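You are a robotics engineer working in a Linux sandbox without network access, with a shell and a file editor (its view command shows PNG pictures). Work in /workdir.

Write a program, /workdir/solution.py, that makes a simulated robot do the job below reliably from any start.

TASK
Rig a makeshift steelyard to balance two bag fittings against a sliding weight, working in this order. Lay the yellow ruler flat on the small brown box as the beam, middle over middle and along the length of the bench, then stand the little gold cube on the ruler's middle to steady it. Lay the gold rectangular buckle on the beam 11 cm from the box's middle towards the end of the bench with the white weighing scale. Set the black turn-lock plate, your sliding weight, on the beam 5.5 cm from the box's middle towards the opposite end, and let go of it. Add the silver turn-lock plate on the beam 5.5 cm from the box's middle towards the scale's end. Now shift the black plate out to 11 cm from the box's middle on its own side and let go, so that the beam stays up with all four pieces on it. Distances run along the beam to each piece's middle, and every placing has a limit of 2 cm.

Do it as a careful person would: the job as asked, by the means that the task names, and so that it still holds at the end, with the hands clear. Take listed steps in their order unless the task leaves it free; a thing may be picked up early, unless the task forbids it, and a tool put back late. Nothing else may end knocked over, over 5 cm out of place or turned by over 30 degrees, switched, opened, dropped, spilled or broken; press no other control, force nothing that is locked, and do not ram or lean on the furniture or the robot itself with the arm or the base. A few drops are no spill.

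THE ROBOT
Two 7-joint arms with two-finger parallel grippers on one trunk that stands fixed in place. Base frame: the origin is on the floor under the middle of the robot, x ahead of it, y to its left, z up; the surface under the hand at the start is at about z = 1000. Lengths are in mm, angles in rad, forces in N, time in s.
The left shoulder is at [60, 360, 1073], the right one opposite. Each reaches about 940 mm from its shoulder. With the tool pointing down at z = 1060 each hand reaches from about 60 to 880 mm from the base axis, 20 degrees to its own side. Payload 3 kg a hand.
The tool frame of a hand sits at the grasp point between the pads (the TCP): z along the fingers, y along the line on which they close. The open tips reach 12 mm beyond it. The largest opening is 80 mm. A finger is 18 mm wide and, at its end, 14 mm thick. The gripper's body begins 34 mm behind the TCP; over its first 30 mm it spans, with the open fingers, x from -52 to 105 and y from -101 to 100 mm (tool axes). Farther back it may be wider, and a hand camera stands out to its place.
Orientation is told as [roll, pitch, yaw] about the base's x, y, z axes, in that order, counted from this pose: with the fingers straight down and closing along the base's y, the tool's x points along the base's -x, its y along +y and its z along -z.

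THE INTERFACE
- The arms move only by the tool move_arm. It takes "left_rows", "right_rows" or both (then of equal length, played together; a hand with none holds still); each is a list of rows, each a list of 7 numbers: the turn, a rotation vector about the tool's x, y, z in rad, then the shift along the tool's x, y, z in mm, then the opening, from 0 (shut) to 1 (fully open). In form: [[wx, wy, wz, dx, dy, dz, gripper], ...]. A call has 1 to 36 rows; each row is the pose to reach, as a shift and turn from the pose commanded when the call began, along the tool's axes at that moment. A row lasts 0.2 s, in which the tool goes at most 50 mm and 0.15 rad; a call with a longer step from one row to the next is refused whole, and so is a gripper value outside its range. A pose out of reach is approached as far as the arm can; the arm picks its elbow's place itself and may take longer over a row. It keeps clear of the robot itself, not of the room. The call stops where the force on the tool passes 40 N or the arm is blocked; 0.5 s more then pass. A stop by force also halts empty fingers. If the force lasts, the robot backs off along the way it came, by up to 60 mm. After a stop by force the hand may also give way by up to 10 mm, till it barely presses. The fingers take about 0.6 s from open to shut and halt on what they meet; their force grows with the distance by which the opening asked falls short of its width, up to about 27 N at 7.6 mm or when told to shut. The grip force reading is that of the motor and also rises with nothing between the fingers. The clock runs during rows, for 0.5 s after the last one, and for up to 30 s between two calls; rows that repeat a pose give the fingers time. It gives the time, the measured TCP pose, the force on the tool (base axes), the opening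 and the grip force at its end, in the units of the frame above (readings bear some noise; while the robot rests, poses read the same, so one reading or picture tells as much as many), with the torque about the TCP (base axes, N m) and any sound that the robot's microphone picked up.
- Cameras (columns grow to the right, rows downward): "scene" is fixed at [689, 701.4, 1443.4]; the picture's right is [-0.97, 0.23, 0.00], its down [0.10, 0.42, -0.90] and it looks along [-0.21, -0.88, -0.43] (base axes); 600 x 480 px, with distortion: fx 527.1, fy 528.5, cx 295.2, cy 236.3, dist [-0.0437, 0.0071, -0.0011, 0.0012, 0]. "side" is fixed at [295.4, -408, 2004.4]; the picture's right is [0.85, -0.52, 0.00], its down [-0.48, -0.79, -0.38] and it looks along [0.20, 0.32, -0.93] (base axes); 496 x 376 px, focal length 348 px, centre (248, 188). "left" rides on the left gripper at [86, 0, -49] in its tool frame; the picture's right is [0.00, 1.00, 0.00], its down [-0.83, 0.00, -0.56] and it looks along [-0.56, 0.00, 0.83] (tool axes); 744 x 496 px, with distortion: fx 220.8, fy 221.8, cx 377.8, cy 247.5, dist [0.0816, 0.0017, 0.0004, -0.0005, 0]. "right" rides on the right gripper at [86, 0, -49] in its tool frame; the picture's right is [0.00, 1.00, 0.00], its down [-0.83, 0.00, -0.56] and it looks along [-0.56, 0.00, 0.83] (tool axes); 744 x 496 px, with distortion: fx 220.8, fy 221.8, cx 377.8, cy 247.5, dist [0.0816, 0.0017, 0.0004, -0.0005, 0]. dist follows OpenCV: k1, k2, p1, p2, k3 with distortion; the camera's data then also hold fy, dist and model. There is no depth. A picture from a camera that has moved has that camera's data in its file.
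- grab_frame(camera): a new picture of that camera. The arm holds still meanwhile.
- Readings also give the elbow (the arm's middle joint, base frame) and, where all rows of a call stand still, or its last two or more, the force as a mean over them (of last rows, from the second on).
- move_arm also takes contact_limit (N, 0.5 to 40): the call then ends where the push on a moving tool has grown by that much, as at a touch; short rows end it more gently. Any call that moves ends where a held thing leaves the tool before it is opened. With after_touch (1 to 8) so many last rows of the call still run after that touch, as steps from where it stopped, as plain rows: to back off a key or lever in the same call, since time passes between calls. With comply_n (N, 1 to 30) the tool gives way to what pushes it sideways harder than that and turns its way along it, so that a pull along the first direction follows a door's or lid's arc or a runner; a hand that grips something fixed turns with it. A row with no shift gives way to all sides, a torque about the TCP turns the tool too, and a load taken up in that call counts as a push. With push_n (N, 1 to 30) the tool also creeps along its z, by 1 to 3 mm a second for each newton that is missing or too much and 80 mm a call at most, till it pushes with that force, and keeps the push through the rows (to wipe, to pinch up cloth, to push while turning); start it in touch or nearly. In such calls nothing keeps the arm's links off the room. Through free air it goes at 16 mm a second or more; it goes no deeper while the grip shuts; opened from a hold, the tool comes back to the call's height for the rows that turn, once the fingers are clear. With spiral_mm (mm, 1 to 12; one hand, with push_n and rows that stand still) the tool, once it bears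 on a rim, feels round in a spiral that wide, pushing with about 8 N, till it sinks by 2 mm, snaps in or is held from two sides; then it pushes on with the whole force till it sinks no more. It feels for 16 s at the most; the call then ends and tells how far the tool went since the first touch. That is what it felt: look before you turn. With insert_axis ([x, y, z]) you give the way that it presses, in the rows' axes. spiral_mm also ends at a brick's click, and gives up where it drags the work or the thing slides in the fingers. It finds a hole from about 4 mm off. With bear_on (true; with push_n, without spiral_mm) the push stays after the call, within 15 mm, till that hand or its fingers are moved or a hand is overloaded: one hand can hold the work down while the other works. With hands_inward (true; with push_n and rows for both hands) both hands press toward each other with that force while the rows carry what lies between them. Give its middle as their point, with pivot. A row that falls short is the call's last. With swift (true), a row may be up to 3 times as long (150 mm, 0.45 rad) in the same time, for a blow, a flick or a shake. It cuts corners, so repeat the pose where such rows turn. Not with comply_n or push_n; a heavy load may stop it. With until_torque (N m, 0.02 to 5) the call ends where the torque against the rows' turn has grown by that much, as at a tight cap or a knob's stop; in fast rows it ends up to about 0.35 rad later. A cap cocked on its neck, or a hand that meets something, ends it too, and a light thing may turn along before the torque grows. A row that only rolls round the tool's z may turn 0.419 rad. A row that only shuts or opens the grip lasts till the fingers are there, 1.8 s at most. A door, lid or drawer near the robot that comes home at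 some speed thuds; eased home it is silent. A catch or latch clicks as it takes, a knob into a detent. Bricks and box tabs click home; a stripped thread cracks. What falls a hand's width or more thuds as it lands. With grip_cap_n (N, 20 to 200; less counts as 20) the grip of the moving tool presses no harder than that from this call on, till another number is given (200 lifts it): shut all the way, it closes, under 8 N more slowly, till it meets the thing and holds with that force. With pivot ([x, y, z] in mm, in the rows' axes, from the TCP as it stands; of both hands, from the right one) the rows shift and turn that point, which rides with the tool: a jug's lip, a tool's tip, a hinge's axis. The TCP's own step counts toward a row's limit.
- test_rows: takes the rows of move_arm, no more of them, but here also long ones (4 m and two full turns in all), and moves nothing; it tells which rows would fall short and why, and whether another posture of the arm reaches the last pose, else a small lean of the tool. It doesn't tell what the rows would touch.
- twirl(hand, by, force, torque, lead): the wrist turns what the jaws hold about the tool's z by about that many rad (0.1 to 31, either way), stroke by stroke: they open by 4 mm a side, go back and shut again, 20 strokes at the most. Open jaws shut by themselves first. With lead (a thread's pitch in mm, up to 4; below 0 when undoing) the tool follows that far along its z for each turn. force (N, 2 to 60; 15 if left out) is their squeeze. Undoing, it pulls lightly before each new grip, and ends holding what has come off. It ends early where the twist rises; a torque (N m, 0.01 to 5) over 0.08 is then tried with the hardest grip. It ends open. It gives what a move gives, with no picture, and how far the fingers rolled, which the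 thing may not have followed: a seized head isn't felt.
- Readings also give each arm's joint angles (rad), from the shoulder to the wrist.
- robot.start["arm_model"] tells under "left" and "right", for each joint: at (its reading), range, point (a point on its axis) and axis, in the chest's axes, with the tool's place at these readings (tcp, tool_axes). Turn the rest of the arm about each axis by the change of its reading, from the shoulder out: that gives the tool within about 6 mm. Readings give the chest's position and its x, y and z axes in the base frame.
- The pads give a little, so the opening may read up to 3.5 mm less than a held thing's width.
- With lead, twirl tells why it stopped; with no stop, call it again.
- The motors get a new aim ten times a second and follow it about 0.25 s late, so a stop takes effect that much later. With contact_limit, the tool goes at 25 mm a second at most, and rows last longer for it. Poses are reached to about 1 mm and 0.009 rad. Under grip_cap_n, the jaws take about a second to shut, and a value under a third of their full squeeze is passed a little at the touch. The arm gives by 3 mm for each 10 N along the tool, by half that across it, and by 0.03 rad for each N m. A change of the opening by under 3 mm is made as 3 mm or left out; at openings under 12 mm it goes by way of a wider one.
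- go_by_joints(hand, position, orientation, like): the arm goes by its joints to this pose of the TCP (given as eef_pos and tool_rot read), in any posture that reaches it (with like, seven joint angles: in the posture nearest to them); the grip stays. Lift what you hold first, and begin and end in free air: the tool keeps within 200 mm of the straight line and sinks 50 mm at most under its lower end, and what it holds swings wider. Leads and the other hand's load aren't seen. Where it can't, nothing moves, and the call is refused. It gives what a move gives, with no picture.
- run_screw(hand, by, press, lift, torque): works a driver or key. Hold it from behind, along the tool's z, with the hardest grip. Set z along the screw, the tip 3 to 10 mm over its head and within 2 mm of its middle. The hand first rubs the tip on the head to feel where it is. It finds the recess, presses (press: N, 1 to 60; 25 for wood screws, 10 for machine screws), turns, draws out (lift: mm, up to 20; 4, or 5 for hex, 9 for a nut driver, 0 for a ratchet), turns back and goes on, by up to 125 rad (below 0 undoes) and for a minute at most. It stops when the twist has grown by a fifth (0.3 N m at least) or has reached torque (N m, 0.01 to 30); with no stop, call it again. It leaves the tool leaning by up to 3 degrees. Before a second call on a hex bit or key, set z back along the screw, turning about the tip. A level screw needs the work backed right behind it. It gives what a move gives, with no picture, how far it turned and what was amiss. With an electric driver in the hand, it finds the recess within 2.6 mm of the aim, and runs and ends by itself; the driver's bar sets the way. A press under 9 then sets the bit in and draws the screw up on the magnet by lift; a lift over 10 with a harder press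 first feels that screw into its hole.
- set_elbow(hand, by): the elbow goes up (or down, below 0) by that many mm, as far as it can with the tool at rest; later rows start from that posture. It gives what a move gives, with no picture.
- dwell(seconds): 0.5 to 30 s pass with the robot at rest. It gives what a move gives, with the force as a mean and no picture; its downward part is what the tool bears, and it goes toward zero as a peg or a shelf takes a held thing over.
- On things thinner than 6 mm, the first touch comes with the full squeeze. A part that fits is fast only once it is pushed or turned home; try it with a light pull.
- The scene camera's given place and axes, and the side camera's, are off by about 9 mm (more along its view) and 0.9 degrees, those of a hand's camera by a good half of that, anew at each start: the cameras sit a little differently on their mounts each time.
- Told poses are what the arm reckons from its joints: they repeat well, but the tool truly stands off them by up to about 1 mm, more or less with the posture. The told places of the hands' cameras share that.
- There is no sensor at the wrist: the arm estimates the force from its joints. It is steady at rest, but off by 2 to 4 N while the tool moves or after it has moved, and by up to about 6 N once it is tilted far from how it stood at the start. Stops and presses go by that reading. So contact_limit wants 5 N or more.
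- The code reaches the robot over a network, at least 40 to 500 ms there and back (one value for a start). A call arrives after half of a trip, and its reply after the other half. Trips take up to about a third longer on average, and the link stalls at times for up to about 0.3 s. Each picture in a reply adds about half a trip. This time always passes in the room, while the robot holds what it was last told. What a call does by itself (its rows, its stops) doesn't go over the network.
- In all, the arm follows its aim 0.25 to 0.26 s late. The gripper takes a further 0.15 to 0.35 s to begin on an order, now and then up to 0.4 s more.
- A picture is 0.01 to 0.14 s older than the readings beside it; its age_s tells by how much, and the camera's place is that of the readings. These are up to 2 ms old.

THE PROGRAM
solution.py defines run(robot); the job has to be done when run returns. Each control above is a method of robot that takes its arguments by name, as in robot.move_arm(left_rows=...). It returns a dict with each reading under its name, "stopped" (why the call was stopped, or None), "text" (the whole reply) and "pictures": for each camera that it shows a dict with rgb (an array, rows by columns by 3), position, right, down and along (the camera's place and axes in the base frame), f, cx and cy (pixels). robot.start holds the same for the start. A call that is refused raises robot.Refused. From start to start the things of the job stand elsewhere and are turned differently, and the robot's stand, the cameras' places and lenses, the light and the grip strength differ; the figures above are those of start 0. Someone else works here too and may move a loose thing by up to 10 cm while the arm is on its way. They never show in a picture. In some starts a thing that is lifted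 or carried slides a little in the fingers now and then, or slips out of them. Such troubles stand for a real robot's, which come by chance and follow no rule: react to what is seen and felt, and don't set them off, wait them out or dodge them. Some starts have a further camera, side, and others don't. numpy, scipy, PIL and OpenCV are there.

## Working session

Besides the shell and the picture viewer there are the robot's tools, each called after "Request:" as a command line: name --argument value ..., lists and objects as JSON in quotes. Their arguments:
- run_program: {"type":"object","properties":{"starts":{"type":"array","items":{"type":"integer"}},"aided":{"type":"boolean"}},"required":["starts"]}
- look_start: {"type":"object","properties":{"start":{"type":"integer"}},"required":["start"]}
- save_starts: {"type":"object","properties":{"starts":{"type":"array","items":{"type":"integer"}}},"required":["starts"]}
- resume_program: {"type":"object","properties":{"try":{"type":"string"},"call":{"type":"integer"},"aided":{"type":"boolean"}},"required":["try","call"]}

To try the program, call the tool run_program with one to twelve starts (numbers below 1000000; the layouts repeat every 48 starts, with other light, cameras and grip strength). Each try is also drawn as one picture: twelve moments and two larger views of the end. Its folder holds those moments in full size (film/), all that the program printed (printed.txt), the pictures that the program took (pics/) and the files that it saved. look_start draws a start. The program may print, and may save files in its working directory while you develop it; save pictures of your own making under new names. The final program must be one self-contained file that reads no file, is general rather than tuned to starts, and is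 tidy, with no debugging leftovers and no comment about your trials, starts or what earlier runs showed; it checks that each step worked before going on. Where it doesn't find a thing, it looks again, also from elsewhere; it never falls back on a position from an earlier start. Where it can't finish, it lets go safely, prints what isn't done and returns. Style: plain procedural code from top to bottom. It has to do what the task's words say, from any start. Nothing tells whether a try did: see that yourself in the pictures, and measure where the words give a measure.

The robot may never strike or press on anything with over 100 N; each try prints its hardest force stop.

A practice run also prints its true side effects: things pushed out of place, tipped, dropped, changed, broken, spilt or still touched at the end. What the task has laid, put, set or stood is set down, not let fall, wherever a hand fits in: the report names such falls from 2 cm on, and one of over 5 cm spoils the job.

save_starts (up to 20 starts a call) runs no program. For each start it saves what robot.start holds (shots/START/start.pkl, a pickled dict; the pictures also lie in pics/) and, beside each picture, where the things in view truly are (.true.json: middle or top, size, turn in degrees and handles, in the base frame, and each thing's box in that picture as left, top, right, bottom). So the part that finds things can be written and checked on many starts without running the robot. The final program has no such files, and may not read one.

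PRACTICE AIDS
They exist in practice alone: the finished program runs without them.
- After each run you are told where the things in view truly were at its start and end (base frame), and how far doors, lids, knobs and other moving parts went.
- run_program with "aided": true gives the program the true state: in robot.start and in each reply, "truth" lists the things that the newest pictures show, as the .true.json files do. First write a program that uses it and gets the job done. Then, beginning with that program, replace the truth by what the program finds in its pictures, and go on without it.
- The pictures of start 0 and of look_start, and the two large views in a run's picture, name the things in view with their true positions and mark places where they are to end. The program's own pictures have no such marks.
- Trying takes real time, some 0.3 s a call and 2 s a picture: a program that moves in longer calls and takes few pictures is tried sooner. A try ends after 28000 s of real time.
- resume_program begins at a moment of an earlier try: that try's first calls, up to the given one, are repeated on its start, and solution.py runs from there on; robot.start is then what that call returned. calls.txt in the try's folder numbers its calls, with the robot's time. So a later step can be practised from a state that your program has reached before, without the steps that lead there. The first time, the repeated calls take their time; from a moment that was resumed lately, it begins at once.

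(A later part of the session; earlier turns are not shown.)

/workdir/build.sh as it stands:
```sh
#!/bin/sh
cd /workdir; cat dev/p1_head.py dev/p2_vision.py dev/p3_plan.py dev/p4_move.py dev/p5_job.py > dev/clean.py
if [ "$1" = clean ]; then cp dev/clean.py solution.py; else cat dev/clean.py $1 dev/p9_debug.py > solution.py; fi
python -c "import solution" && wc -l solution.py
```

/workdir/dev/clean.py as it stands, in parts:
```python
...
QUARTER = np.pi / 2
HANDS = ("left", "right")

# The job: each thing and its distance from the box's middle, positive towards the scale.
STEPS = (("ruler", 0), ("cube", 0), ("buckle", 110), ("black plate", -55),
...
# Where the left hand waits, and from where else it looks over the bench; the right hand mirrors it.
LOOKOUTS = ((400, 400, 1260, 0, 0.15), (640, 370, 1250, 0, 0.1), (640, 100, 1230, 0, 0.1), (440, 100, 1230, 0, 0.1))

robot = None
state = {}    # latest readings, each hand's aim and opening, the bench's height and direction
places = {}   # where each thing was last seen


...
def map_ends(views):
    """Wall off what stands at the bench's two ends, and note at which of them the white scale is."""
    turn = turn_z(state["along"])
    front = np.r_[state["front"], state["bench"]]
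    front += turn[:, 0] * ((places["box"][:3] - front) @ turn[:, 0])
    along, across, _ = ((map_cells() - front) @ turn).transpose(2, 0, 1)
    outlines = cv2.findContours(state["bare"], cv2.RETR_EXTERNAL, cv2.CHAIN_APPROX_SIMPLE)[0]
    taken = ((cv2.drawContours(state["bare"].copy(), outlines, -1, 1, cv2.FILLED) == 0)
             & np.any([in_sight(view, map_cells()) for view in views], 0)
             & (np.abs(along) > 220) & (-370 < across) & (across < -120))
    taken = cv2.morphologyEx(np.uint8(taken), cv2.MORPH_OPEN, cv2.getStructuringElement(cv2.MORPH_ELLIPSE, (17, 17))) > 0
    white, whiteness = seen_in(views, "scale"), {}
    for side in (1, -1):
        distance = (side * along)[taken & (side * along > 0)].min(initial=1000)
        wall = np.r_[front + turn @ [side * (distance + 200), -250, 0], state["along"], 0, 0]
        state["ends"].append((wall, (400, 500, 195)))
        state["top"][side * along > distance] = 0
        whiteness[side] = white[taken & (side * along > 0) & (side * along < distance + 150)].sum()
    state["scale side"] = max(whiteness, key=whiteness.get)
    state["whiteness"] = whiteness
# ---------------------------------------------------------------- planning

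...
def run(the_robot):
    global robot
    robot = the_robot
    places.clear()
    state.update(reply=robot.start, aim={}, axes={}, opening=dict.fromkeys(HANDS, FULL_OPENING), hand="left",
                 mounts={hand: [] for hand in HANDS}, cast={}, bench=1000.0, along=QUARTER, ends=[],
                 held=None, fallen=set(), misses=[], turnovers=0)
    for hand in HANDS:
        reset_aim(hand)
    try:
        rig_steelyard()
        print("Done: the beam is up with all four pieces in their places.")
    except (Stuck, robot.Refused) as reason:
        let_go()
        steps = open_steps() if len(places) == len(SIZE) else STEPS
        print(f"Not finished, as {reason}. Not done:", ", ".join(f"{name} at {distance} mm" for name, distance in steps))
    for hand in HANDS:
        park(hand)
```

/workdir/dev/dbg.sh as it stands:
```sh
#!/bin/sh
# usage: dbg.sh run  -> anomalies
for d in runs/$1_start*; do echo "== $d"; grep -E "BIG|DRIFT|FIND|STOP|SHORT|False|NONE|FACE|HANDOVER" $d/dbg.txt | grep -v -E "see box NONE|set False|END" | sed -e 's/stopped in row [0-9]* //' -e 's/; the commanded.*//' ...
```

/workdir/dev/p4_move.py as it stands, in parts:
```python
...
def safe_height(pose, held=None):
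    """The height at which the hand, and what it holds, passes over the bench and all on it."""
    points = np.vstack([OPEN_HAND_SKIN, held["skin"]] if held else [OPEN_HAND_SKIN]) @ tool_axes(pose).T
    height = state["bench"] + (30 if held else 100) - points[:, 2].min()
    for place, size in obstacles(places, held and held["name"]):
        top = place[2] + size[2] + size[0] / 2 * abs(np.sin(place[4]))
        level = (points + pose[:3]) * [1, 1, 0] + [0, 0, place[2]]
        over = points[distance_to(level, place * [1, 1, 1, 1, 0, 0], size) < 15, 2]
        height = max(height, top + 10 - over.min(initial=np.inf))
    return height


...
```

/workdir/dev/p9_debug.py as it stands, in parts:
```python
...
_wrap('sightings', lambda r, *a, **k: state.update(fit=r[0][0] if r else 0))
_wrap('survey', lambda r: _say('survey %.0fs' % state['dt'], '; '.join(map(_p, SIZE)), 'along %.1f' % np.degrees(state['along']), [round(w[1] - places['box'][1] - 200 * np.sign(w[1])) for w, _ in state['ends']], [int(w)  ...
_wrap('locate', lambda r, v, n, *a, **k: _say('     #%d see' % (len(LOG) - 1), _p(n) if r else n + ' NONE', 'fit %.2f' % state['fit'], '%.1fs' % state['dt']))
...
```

Request:
run_program --starts '[28,27,4,8,34,35,36,37,38,39]' --aided true

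```text
start 28: the program ran to its end; ended at 266 s after 105 calls; force stops 0; side effects: none; picture: runs/016_start28/film.png
truly, at the start (base frame, mm): ruler middle [481.0, -135.0, 1001.0], turned -90.0 degrees; small brown box middle [570.0, -100.0, 1035.0], turned -90.0 degrees; letter die middle [416.0, -181.0, 1011.0], turned -161.0 degrees; buckle middle [644.0, 139.0, 1002.0], turned 177.0 degrees; turn-lock plate middle [490.0, 150.0, 1008.0], turned -90.0 degrees; turn-lock plate middle [410.0, -90.0, 1008.0], turned -90.0 degrees; counting scale tare key middle [453.0, 438.0, 1050.0], slid to -0.0 (shut 0.0, open 2.0); eyelet box middle [635.0, 550.0, 1170.0], turned -87.0 degrees; sample key middle [453.0, 466.0, 1050.0], slid to -0.0 (shut 0.0, open 2.0); zip stop box middle [635.0, 550.0, 1126.0], turned -93.0 degrees; order sheet middle [870.0, -370.0, 1000.0], its own corners [[792.0, -535.0, 1000.0], [999.0, -498.0, 1000.0], [948.0, -206.0, 1000.0], [741.0, -242.0, 1000.0]], 100% lying open; counting scale pan middle [608.0, 570.0, 1099.0], slid to 0.5 (shut -2.0, open 12.0)
truly, at the end (base frame, mm): ruler middle [569.0, -101.0, 1071.0], turned -90.0 degrees; small brown box middle [570.0, -100.0, 1035.0], turned -90.0 degrees; letter die middle [570.0, -99.0, 1084.0], turned -90.0 degrees; buckle middle [569.0, 11.0, 1075.0], turned 90.0 degrees; turn-lock plate middle [571.0, -211.0, 1081.0], turned -90.0 degrees; turn-lock plate middle [570.0, -46.0, 1081.0], turned -90.0 degrees; zip stop box middle [635.0, 550.0, 1126.0], turned -93.0 degrees; counting scale pan middle [608.0, 570.0, 1099.0], slid to 0.5 (shut -2.0, open 12.0); counting scale middle [580.0, 570.0, 1040.0], turned -90.0 degrees
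truly, parts that move: counting scale tare key slides from 0 (shut) to 2 (open) mm: -0 at the start, -0 to -0 on the way, -0 at the end; sample key slides from 0 (shut) to 2 (open) mm: -0 at the start, -0 to -0 on the way, -0 at the end; counting scale pan slides from -2 (shut) to 12 (open) mm: 0.5 at the start, 0.5 to 0.5 on the way, 0.5 at the end
Done: the beam is up with all four pieces in their places.

start 27: the program ran to its end; ended at 337 s after 132 calls; force stops 0; side effects: none; picture: runs/016_start27/film.png
truly, at the start (base frame, mm): ruler middle [586.0, -412.0, 1001.0], turned -90.0 degrees; small brown box middle [720.0, 50.0, 1035.0], turned -90.0 degrees; letter die middle [805.0, -162.0, 1011.0], turned -163.0 degrees; buckle middle [739.0, 144.0, 1002.0], turned 101.0 degrees; turn-lock plate middle [640.0, 300.0, 1008.0], turned -90.0 degrees; turn-lock plate middle [560.0, 60.0, 1008.0], turned -90.0 degrees; counting scale tare key middle [603.0, 588.0, 1050.0], slid to -0.0 (shut 0.0, open 2.0); sample key middle [603.0, 616.0, 1050.0], slid to -0.0 (shut 0.0, open 2.0)
truly, at the end (base frame, mm): ruler middle [721.0, 48.0, 1071.0], turned 90.0 degrees; small brown box middle [720.0, 50.0, 1035.0], turned -90.0 degrees; letter die middle [720.0, 50.0, 1084.0], turned 1.0 degrees; buckle middle [719.0, 161.0, 1075.0], turned 90.0 degrees; turn-lock plate middle [724.0, -61.0, 1081.0], turned -89.0 degrees; turn-lock plate middle [721.0, 107.0, 1081.0], turned -89.0 degrees; counting scale tare key middle [603.0, 588.0, 1050.0], slid to -0.0 (shut 0.0, open 2.0); sample key middle [603.0, 616.0, 1050.0], slid to -0.0 (shut 0.0, open 2.0); parcel tape roll middle [670.0, -700.0, 1072.0], turned 91.0 degrees
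truly, parts that move: counting scale tare key slides from 0 (shut) to 2 (open) mm: -0 at the start, -0 to -0 on the way, -0 at the end; sample key slides from 0 (shut) to 2 (open) mm: -0 at the start, -0 to -0 on the way, -0 at the end; counting scale pan slides from -2 (shut) to 12 (open) mm: 0.5 at the start, 0.5 to 0.5 on the way, 0.5 at the end
Done: the beam is up with all four pieces in their places.

start 4: the program ran to its end; ended at 306 s after 127 calls; force stops 0; side effects: none; picture: runs/016_start4/film.png
truly, at the start (base frame, mm): ruler middle [727.0, -375.0, 1001.0], turned -90.0 degrees; small brown box middle [720.0, 50.0, 1035.0], turned -90.0 degrees; letter die middle [548.0, -309.0, 1011.0], turned 114.0 degrees; buckle middle [592.0, 420.0, 1002.0], turned -17.0 degrees; turn-lock plate middle [640.0, 300.0, 1008.0], turned -90.0 degrees; turn-lock plate middle [560.0, 60.0, 1008.0], turned -90.0 degrees; counting scale tare key middle [603.0, 588.0, 1050.0], slid to -0.0 (shut 0.0, open 2.0)
truly, at the end (base frame, mm): ruler middle [719.0, 45.0, 1071.0], turned 90.0 degrees; small brown box middle [720.0, 50.0, 1035.0], turned -90.0 degrees; letter die middle [721.0, 51.0, 1084.0], turned 180.0 degrees; buckle middle [721.0, 160.0, 1075.0], turned -91.0 degrees; turn-lock plate middle [718.0, -63.0, 1081.0], turned -91.0 degrees; turn-lock plate middle [719.0, 105.0, 1081.0], turned -91.0 degrees; parcel tape roll middle [670.0, -700.0, 1072.0], turned 91.0 degrees
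truly, parts that move: counting scale tare key slides from 0 (shut) to 2 (open) mm: -0 at the start, -0 to -0 on the way, -0 at the end; sample key slides from 0 (shut) to 2 (open) mm: -0 at the start, -0 to -0 on the way, -0 at the end; counting scale pan slides from -2 (shut) to 12 (open) mm: 0.5 at the start, 0.5 to 0.5 on the way, 0.5 at the end
Done: the beam is up with all four pieces in their places.

start 8: the program ran to its end; ended at 290 s after 113 calls; force stops 0; side effects: none; picture: runs/016_start8/film.png
truly, at the start (base frame, mm): ruler middle [695.0, -144.0, 1001.0], turned -90.0 degrees; small brown box middle [570.0, 100.0, 1035.0], turned -90.0 degrees; letter die middle [452.0, -265.0, 1011.0], turned 142.0 degrees; buckle middle [641.0, 308.0, 1002.0], turned -146.0 degrees; turn-lock plate middle [490.0, 350.0, 1008.0], turned -90.0 degrees; turn-lock plate middle [410.0, 110.0, 1008.0], turned -90.0 degrees
truly, at the end (base frame, mm): ruler middle [569.0, 100.0, 1071.0], turned -91.0 degrees; small brown box middle [570.0, 100.0, 1035.0], turned -90.0 degrees; letter die middle [570.0, 101.0, 1084.0], turned 180.0 degrees; buckle middle [569.0, 212.0, 1075.0], turned -91.0 degrees; turn-lock plate middle [571.0, -9.0, 1081.0], turned -90.0 degrees; turn-lock plate middle [570.0, 158.0, 1081.0], turned -90.0 degrees; parcel tape roll middle [520.0, -650.0, 1072.0], turned 91.0 degrees; parcel tape roll middle [520.0, -650.0, 1024.0], turned 37.0 degrees; parcel tape roll middle [671.0, -621.0, 1072.0], turned -71.0 degrees; parcel tape roll middle [670.0, -620.0, 1024.0], turned -82.0 degrees; lid middle [670.0, -730.0, 1222.0], turned -90.0 degrees; eyelet box middle [635.0, 750.0, 1170.0], turned -87.0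 degrees; zip stop box middle [635.0, 750.0, 1126.0], turned -93.0 degrees
truly, parts that move: counting scale tare key slides from 0 (shut) to 2 (open) mm: -0 at the start, -0 to -0 on the way, -0 at the end; sample key slides from 0 (shut) to 2 (open) mm: -0 at the start, -0 to -0 on the way, -0 at the end; counting scale pan slides from -2 (shut) to 12 (open) mm: 0.5 at the start, 0.5 to 0.5 on the way, 0.5 at the end
Done: the beam is up with all four pieces in their places.

start 34: the program ran to its end; ended at 332 s after 150 calls; force stops 0; side effects: none; picture: runs/016_start34/film.png
truly, at the start (base frame, mm): ruler middle [587.0, -362.0, 1001.0], turned -90.0 degrees; small brown box middle [720.0, -50.0, 1035.0], turned -90.0 degrees; letter die middle [683.0, -220.0, 1011.0], turned -54.0 degrees; buckle middle [763.0, 222.0, 1002.0], turned -43.0 degrees; turn-lock plate middle [640.0, 200.0, 1008.0], turned -90.0 degrees; turn-lock plate middle [560.0, -40.0, 1008.0], turned -90.0 degrees; counting scale tare key middle [603.0, 488.0, 1050.0], slid to -0.0 (shut 0.0, open 2.0)
truly, at the end (base frame, mm): ruler middle [719.0, -51.0, 1071.0], turned 90.0 degrees; small brown box middle [720.0, -50.0, 1035.0], turned -90.0 degrees; letter die middle [718.0, -49.0, 1084.0], turned 0.0 degrees; buckle middle [719.0, 63.0, 1075.0], turned -91.0 degrees; turn-lock plate middle [719.0, -162.0, 1081.0], turned -90.0 degrees; turn-lock plate middle [720.0, 8.0, 1081.0], turned -90.0 degrees; eyelet box middle [785.0, 600.0, 1170.0], turned -87.0 degrees
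truly, parts that move: counting scale tare key slides from 0 (shut) to 2 (open) mm: -0 at the start, -0 to -0 on the way, -0 at the end; sample key slides from 0 (shut) to 2 (open) mm: -0 at the start, -0 to -0 on the way, -0 at the end; counting scale pan slides from -2 (shut) to 12 (open) mm: 0.5 at the start, 0.5 to 0.5 on the way, 0.5 at the end
Done: the beam is up with all four pieces in their places.

start 35: the program ran to its end; ended at 361 s after 174 calls; force stops 0; side effects: none; picture: runs/016_start35/film.png
truly, at the start (base frame, mm): ruler middle [833.0, -205.0, 1001.0], turned -90.0 degrees; small brown box middle [720.0, 0.0, 1035.0], turned -90.0 degrees; letter die middle [749.0, -321.0, 1011.0], turned 145.0 degrees; buckle middle [559.0, 210.0, 1002.0], turned 66.0 degrees; turn-lock plate middle [640.0, 250.0, 1008.0], turned -90.0 degrees; turn-lock plate middle [560.0, 10.0, 1008.0], turned -90.0 degrees; counting scale tare key middle [603.0, 538.0, 1050.0], slid to -0.0 (shut 0.0, open 2.0); sample key middle [603.0, 566.0, 1050.0], slid to -0.0 (shut 0.0, open 2.0)
truly, at the end (base frame, mm): ruler middle [722.0, 8.0, 1071.0], turned -90.0 degrees; small brown box middle [720.0, 0.0, 1035.0], turned -90.0 degrees; letter die middle [722.0, 0.0, 1084.0], turned 180.0 degrees; buckle middle [722.0, 110.0, 1075.0], turned 89.0 degrees; turn-lock plate middle [726.0, -111.0, 1081.0], turned -89.0 degrees; turn-lock plate middle [724.0, 57.0, 1081.0], turned -89.0 degrees
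truly, parts that move: counting scale tare key slides from 0 (shut) to 2 (open) mm: -0 at the start, -0 to -0 on the way, -0 at the end; sample key slides from 0 (shut) to 2 (open) mm: -0 at the start, -0 to -0 on the way, -0 at the end; counting scale pan slides from -2 (shut) to 12 (open) mm: 0.5 at the start, 0.5 to 0.5 on the way, 0.5 at the end
Done: the beam is up with all four pieces in their places.

start 36: the program ran to its end; ended at 309 s after 123 calls; force stops 0; side effects: none; picture: runs/016_start36/film.png
truly, at the start (base frame, mm): ruler middle [826.0, -129.0, 1001.0], turned -90.0 degrees; small brown box middle [770.0, 100.0, 1035.0], turned -90.0 degrees; letter die middle [614.0, -230.0, 1011.0], turned -94.0 degrees; buckle middle [712.0, 292.0, 1002.0], turned -161.0 degrees; turn-lock plate middle [690.0, 350.0, 1008.0], turned -90.0 degrees; turn-lock plate middle [610.0, 110.0, 1008.0], turned -90.0 degrees; counting scale tare key middle [653.0, 638.0, 1050.0], slid to -0.0 (shut 0.0, open 2.0); sample key middle [653.0, 666.0, 1050.0], slid to -0.0 (shut 0.0, open 2.0)
truly, at the end (base frame, mm): ruler middle [769.0, 99.0, 1071.0], turned -90.0 degrees; small brown box middle [770.0, 100.0, 1035.0], turned -90.0 degrees; letter die middle [770.0, 100.0, 1084.0], turned -90.0 degrees; buckle middle [768.0, 210.0, 1075.0], turned -90.0 degrees; turn-lock plate middle [771.0, -11.0, 1081.0], turned 1.0 degrees; turn-lock plate middle [770.0, 155.0, 1081.0], turned -89.0 degrees; parcel tape roll middle [720.0, -650.0, 1072.0], turned 91.0 degrees
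truly, parts that move: counting scale tare key slides from 0 (shut) to 2 (open) mm: -0 at the start, -0 to -0 on the way, -0 at the end; sample key slides from 0 (shut) to 2 (open) mm: -0 at the start, -0 to -0 on the way, -0 at the end
Done: the beam is up with all four pieces in their places.

start 37: the program ran to its end; ended at 342 s after 140 calls; force stops 0; side effects: none; picture: runs/016_start37/film.png
truly, at the start (base frame, mm): ruler middle [630.0, -450.0, 1001.0], turned -90.0 degrees; small brown box middle [670.0, 0.0, 1035.0], turned -90.0 degrees; letter die middle [599.0, -208.0, 1011.0], turned -49.0 degrees; buckle middle [755.0, 134.0, 1002.0], turned 147.0 degrees; turn-lock plate middle [590.0, 250.0, 1008.0], turned -90.0 degrees; turn-lock plate middle [510.0, 10.0, 1008.0], turned -90.0 degrees; counting scale tare key middle [553.0, 538.0, 1050.0], slid to -0.0 (shut 0.0, open 2.0); sample key middle [553.0, 566.0, 1050.0], slid to -0.0 (shut 0.0, open 2.0)
truly, at the end (base frame, mm): ruler middle [671.0, -2.0, 1071.0], turned 89.0 degrees; small brown box middle [670.0, 0.0, 1035.0], turned -90.0 degrees; letter die middle [674.0, 0.0, 1084.0], turned -1.0 degrees; buckle middle [673.0, 111.0, 1075.0], turned -90.0 degrees; turn-lock plate middle [669.0, -113.0, 1081.0], turned -91.0 degrees; turn-lock plate middle [671.0, 55.0, 1081.0], turned -90.0 degrees
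truly, parts that move: counting scale tare key slides from 0 (shut) to 2 (open) mm: -0 at the start, -0 to -0 on the way, -0 at the end; sample key slides from 0 (shut) to 2 (open) mm: -0 at the start, -0 to -0 on the way, -0 at the end; counting scale pan slides from -2 (shut) to 12 (open) mm: 0.5 at the start, 0.5 to 0.5 on the way, 0.5 at the end
Done: the beam is up with all four pieces in their places.

start 38: the program ran to its end; ended at 283 s after 113 calls; force stops 0; side effects: none; picture: runs/016_start38/film.png
truly, at the start (base frame, mm): ruler middle [506.0, -407.0, 1001.0], turned -90.0 degrees; small brown box middle [670.0, 0.0, 1035.0], turned -90.0 degrees; letter die middle [738.0, -236.0, 1011.0], turned -91.0 degrees; buckle middle [574.0, 156.0, 1002.0], turned 173.0 degrees; turn-lock plate middle [590.0, 250.0, 1008.0], turned -90.0 degrees; turn-lock plate middle [510.0, 10.0, 1008.0], turned -90.0 degrees; counting scale tare key middle [553.0, 538.0, 1050.0], slid to -0.0 (shut 0.0, open 2.0); sample key middle [553.0, 566.0, 1050.0], slid to -0.0 (shut 0.0, open 2.0)
truly, at the end (base frame, mm): ruler middle [673.0, -2.0, 1071.0], turned 90.0 degrees; small brown box middle [670.0, 0.0, 1035.0], turned -90.0 degrees; letter die middle [672.0, 1.0, 1084.0], turned -90.0 degrees; buckle middle [672.0, 113.0, 1075.0], turned 91.0 degrees; turn-lock plate middle [676.0, -111.0, 1081.0], turned -90.0 degrees; turn-lock plate middle [675.0, 57.0, 1081.0], turned -90.0 degrees
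truly, parts that move: counting scale tare key slides from 0 (shut) to 2 (open) mm: -0 at the start, -0 to -0 on the way, -0 at the end; sample key slides from 0 (shut) to 2 (open) mm: -0 at the start, -0 to -0 on the way, -0 at the end; counting scale pan slides from -2 (shut) to 12 (open) mm: 0.5 at the start, 0.5 to 0.5 on the way, 0.5 at the end
Done: the beam is up with all four pieces in their places.

start 39: the program ran to its end; ended at 327 s after 129 calls; force stops 0; side effects: none; picture: runs/016_start39/film.png
truly, at the start (base frame, mm): ruler middle [484.0, -504.0, 1001.0], turned -90.0 degrees; small brown box middle [670.0, -50.0, 1035.0], turned -90.0 degrees; letter die middle [720.0, -364.0, 1011.0], turned 58.0 degrees; buckle middle [567.0, 127.0, 1002.0], turned -120.0 degrees; turn-lock plate middle [590.0, 200.0, 1008.0], turned -90.0 degrees; turn-lock plate middle [510.0, -40.0, 1008.0], turned -90.0 degrees; counting scale tare key middle [553.0, 488.0, 1050.0], slid to -0.0 (shut 0.0, open 2.0)
truly, at the end (base frame, mm): ruler middle [669.0, -50.0, 1071.0], turned 89.0 degrees; small brown box middle [670.0, -50.0, 1035.0], turned -90.0 degrees; letter die middle [669.0, -50.0, 1084.0], turned 89.0 degrees; buckle middle [669.0, 60.0, 1075.0], turned -91.0 degrees; turn-lock plate middle [668.0, -160.0, 1081.0], turned -90.0 degrees; turn-lock plate middle [669.0, 6.0, 1081.0], turned -90.0 degrees; counting scale tare key middle [553.0, 488.0, 1050.0], slid to -0.0 (shut 0.0, open 2.0); sample key middle [553.0, 516.0, 1050.0], slid to -0.0 (shut 0.0, open 2.0); eyelet box middle [735.0, 600.0, 1170.0], turned -87.0 degrees; counting scale pan middle [708.0, 620.0, 1099.0], slid to 0.5 (shut -2.0, open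 12.0); zip stop box middle [735.0, 600.0, 1126.0], turned -93.0 degrees; counting scale middle [680.0, 620.0, 1040.0], turned -90.0 degrees
truly, parts that move: counting scale tare key slides from 0 (shut) to 2 (open) mm: -0 at the start, -0 to -0 on the way, -0 at the end; sample key slides from 0 (shut) to 2 (open) mm: -0 at the start, -0 to -0 on the way, -0 at the end; counting scale pan slides from -2 (shut) to 12 (open) mm: 0.5 at the start, 0.5 to 0.5 on the way, 0.5 at the end
Done: the beam is up with all four pieces in their places.
```

```bash
cd /workdir && dev/dbg.sh 016 | grep -v "plate NONE" | head -120
```

```text
== runs/016_start27
 117.7 #11 see ruler NONE 
 131.2 DRIFT True right [-2.88 0.33 -2.4 -0. 0.01]
 157.1 DRIFT True right [ 1.21 1.63 -0.57 0.01 0. ]
 306.3 DRIFT True right [-0.87 1.68 0.9 0. 0. ]
== runs/016_start28
== runs/016_start34
126.5 SLIP
 131.6 FIND cube [ 656. -227. 1077.] true [ 659 -283 1000 0]
 144.0 #20 see cube NONE 
 148.4 FACE True cube (659 -282 1000 y37) err 0 1 0 a1
 214.1 DRIFT True left [-2.64 1.05 0.1 -0. -0.01]
 223.5 DRIFT True left [ 2. 0.4 1.5 -0. 0. ]
 233.3 DRIFT True right [ 1.65 -1.3 -0.87 -0. 0. ]
== runs/016_start35
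 68.3 #9 see ruler NONE 
71.2 SLIP
 76.1 FIND ruler [ 791. -132. 1093.] true [ 807 -126 1000 0]
 91.3 #12 see ruler (807 -133 1001 y273 p3 r0) err 0 -7 1 a2 BIG fit 0.61 0.5s
 91.3 FACE True ruler (807 -133 1001 y-86 p3 r0) err 0 -7 1 a2 BIG
 105.4 #14 see ruler NONE 
 108.2 pick True w 32.9 h 1.3 ruler (808 -133 1000 y-89) err 0 -7 0 a0 BIG
 115.5 release ruler (722 2 1071 y270) err 0 -6 0 a0 BIG ruler tilt 0.0
137.0 SLIP
 141.7 FIND cube [ 696. -184. 1097.] true [ 733 -230 1000 0]
 153.3 FACE True cube (734 -230 1000 y72) err 1 0 0 a1
166.1 SLIP
 171.5 FIND cube [ 635. 1. 1096.] true [ 633 -22 1000 0]
 182.8 FACE True cube (633 -21 1000 y89) err 0 1 0 a2
283.0 SLIP
 287.4 FIND silver plate [ 559. 8. 1044.] true [ 561 10 1000 0]
== runs/016_start36
 68.6 #8 see ruler (826 -118 1000 y90) err 0 11 0 a0 BIG fit 0.65 0.5s
 78.2 #9 see ruler NONE 
 107.7 DRIFT True left [ 0.89 1.01 1.5 0.01 -0. ]
 307.4 DRIFT True left [-1.2 -2. 0.2 0.01 -0. ]
== runs/016_start37
 114.1 #11 see ruler (630 -499 1000 y90) err 0 -49 0 a1 BIG fit 0.43 0.4s
 114.1 stays_put ruler False
 188.4 DRIFT True left [ 1.76 0.01 1.2 0. -0. ]
 257.3 stays_put silver plate False
 263.6 pick False w 24.0 silver plate (509 9 1000 y89) err -66 -1 0 a9 BIG
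 263.6 FIND silver plate [ 509. 9. 1000.] true [ 575 10 1000 0]
 316.6 DRIFT True right [0.3 0.73 1.9 0. 0. ]
== runs/016_start38
 75.7 #9 see ruler NONE 
 89.0 DRIFT True right [-1.86 0.83 -0.8 0. -0. ]
 252.0 DRIFT True right [-0.59 1.59 -1.5 0. 0. ]
== runs/016_start39
85.4 SLIP
 94.6 FIND ruler [ 551. -146. 1092.] true [ 494 -173 1000 0]
 109.7 FACE True ruler (495 -172 1000 y39) err 1 1 0 a1
 225.8 stays_put black plate False
 225.8 pick False w 23.5 black plate (585 137 1000 y89) err 0 4 0 a0
 225.8 FIND black plate [ 585. 137. 1000.] true [ 585 133 1000 0]
 244.3 #28 see black plate (591 113 1000 y87) err 8 0 0 a0 BIG fit 0.42 0.4s
== runs/016_start4
  survey:  black plate (639 293 1000 y88) err -1 -7 0 a-1 BIG
 68.5 #8 see ruler (727 -382 1000 y89) err 0 -7 0 a0 BIG fit 0.72 0.5s
 77.8 #9 see ruler (727 -391 1000 y89) err 0 -16 0 a0 BIG fit 0.54 0.5s
 90.2 DRIFT True right [ 1.64 0.87 0.8 -0. -0. ]
 117.4 #14 see cube (553 -374 1000 y20) err 2 -7 0 a0 BIG fit 0.45 0.2s
 117.4 stays_put cube False
 123.2 pick False w 39.9 cube (548 -310 1000 y24) err -3 57 0 a3 BIG
 123.2 FIND cube [ 548. -310. 1000.] true [ 551 -367 1000 0]
 288.7 DRIFT True right [-1.47 1.38 0.8 0. 0. ]
== runs/016_start8
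 66.2 #8 see ruler (699 -210 1000 y90) err 1 17 0 a1 BIG fit 0.56 1.4s
 66.2 stays_put ruler False
 66.2 pick False w 51.1 ruler (699 -210 1000 y90) err 1 17 0 a1 BIG
 66.2 FIND ruler [ 699. -210. 1000.] true [ 698 -227 1000 0]
 193.8 DRIFT True left [-2.04 0.26 -0.2 -0. -0. ]
```

```bash
cd /workdir && cp -r dev dev_backup_016 2>/dev/null; python - <<'EOF'
import re
parts={p:open(p).read() for p in ['dev/p1_head.py','dev/p2_vision.py','dev/p3_plan.py','dev/p4_move.py','dev/p5_job.py']}
def rep(p,a,b,n=1):
    assert parts[p].count(a)>=1,(p,a)
    parts[p]=parts[p].replace(a,b)
H,V,P,M,J=parts
for p in parts: parts[p]=parts[p].replace('state["bench"]','BENCH_TOP')
rep(H,'HANDS = ("left", "right")\n','HANDS = ("left", "right")\nBENCH_TOP = 1000.0\n')
rep(J,'cast={}, bench=1000.0, along','cast={}, along')
rep(V,'''
    state["whiteness"] = whiteness''','')
rep(H,'''state = {}    # latest readings, each hand's aim and opening, the bench's height and direction
places = {}   # where each thing was last seen''','''places = {}    # where each thing was last seen
state = {}     # the latest readings, each hand's aim and camera, the bench's map, what is held or has fallen''')
rep(H,'''LOOKOUTS = ((400, 400, 1260, 0, 0.15), (640, 370, 1250, 0, 0.1), (640, 100, 1230, 0, 0.1), (440, 100, 1230, 0, 0.1))''',
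'''LOOKOUTS = ((400, 400, 1260, 0, 0.15), (640, 370, 1250, 0, 0.1),
            (640, 100, 1230, 0, 0.1), (440, 100, 1230, 0, 0.1))''')
for p,s in parts.items(): open(p,'w').write(s.strip('\n')+'\n\n\n' if p!=J else s.strip('\n')+'\n')
s=open('dev/p9_debug.py').read().replace(" [int(w) for w in state['whiteness'].values()],"," state['scale side'],"); open('dev/p9_debug.py','w').write(s)
EOF
./build.sh; awk 'length>118{print FILENAME":"FNR": "length}' dev/p[1-5]_*.py; python -m pyflakes dev/clean.py 2>&1 | head; python -m pycodestyle --max-line-length=120 dev/clean.py 2>&1 | head
```

```text
1215 solution.py
dev/p2_vision.py:5: 119
dev/p2_vision.py:265: 121
dev/p2_vision.py:270: 119
dev/p2_vision.py:293: 121
dev/p3_plan.py:124: 120
dev/p5_job.py:331: 121
python3.13: No module named pyflakes
python3.13: No module named pycodestyle
```

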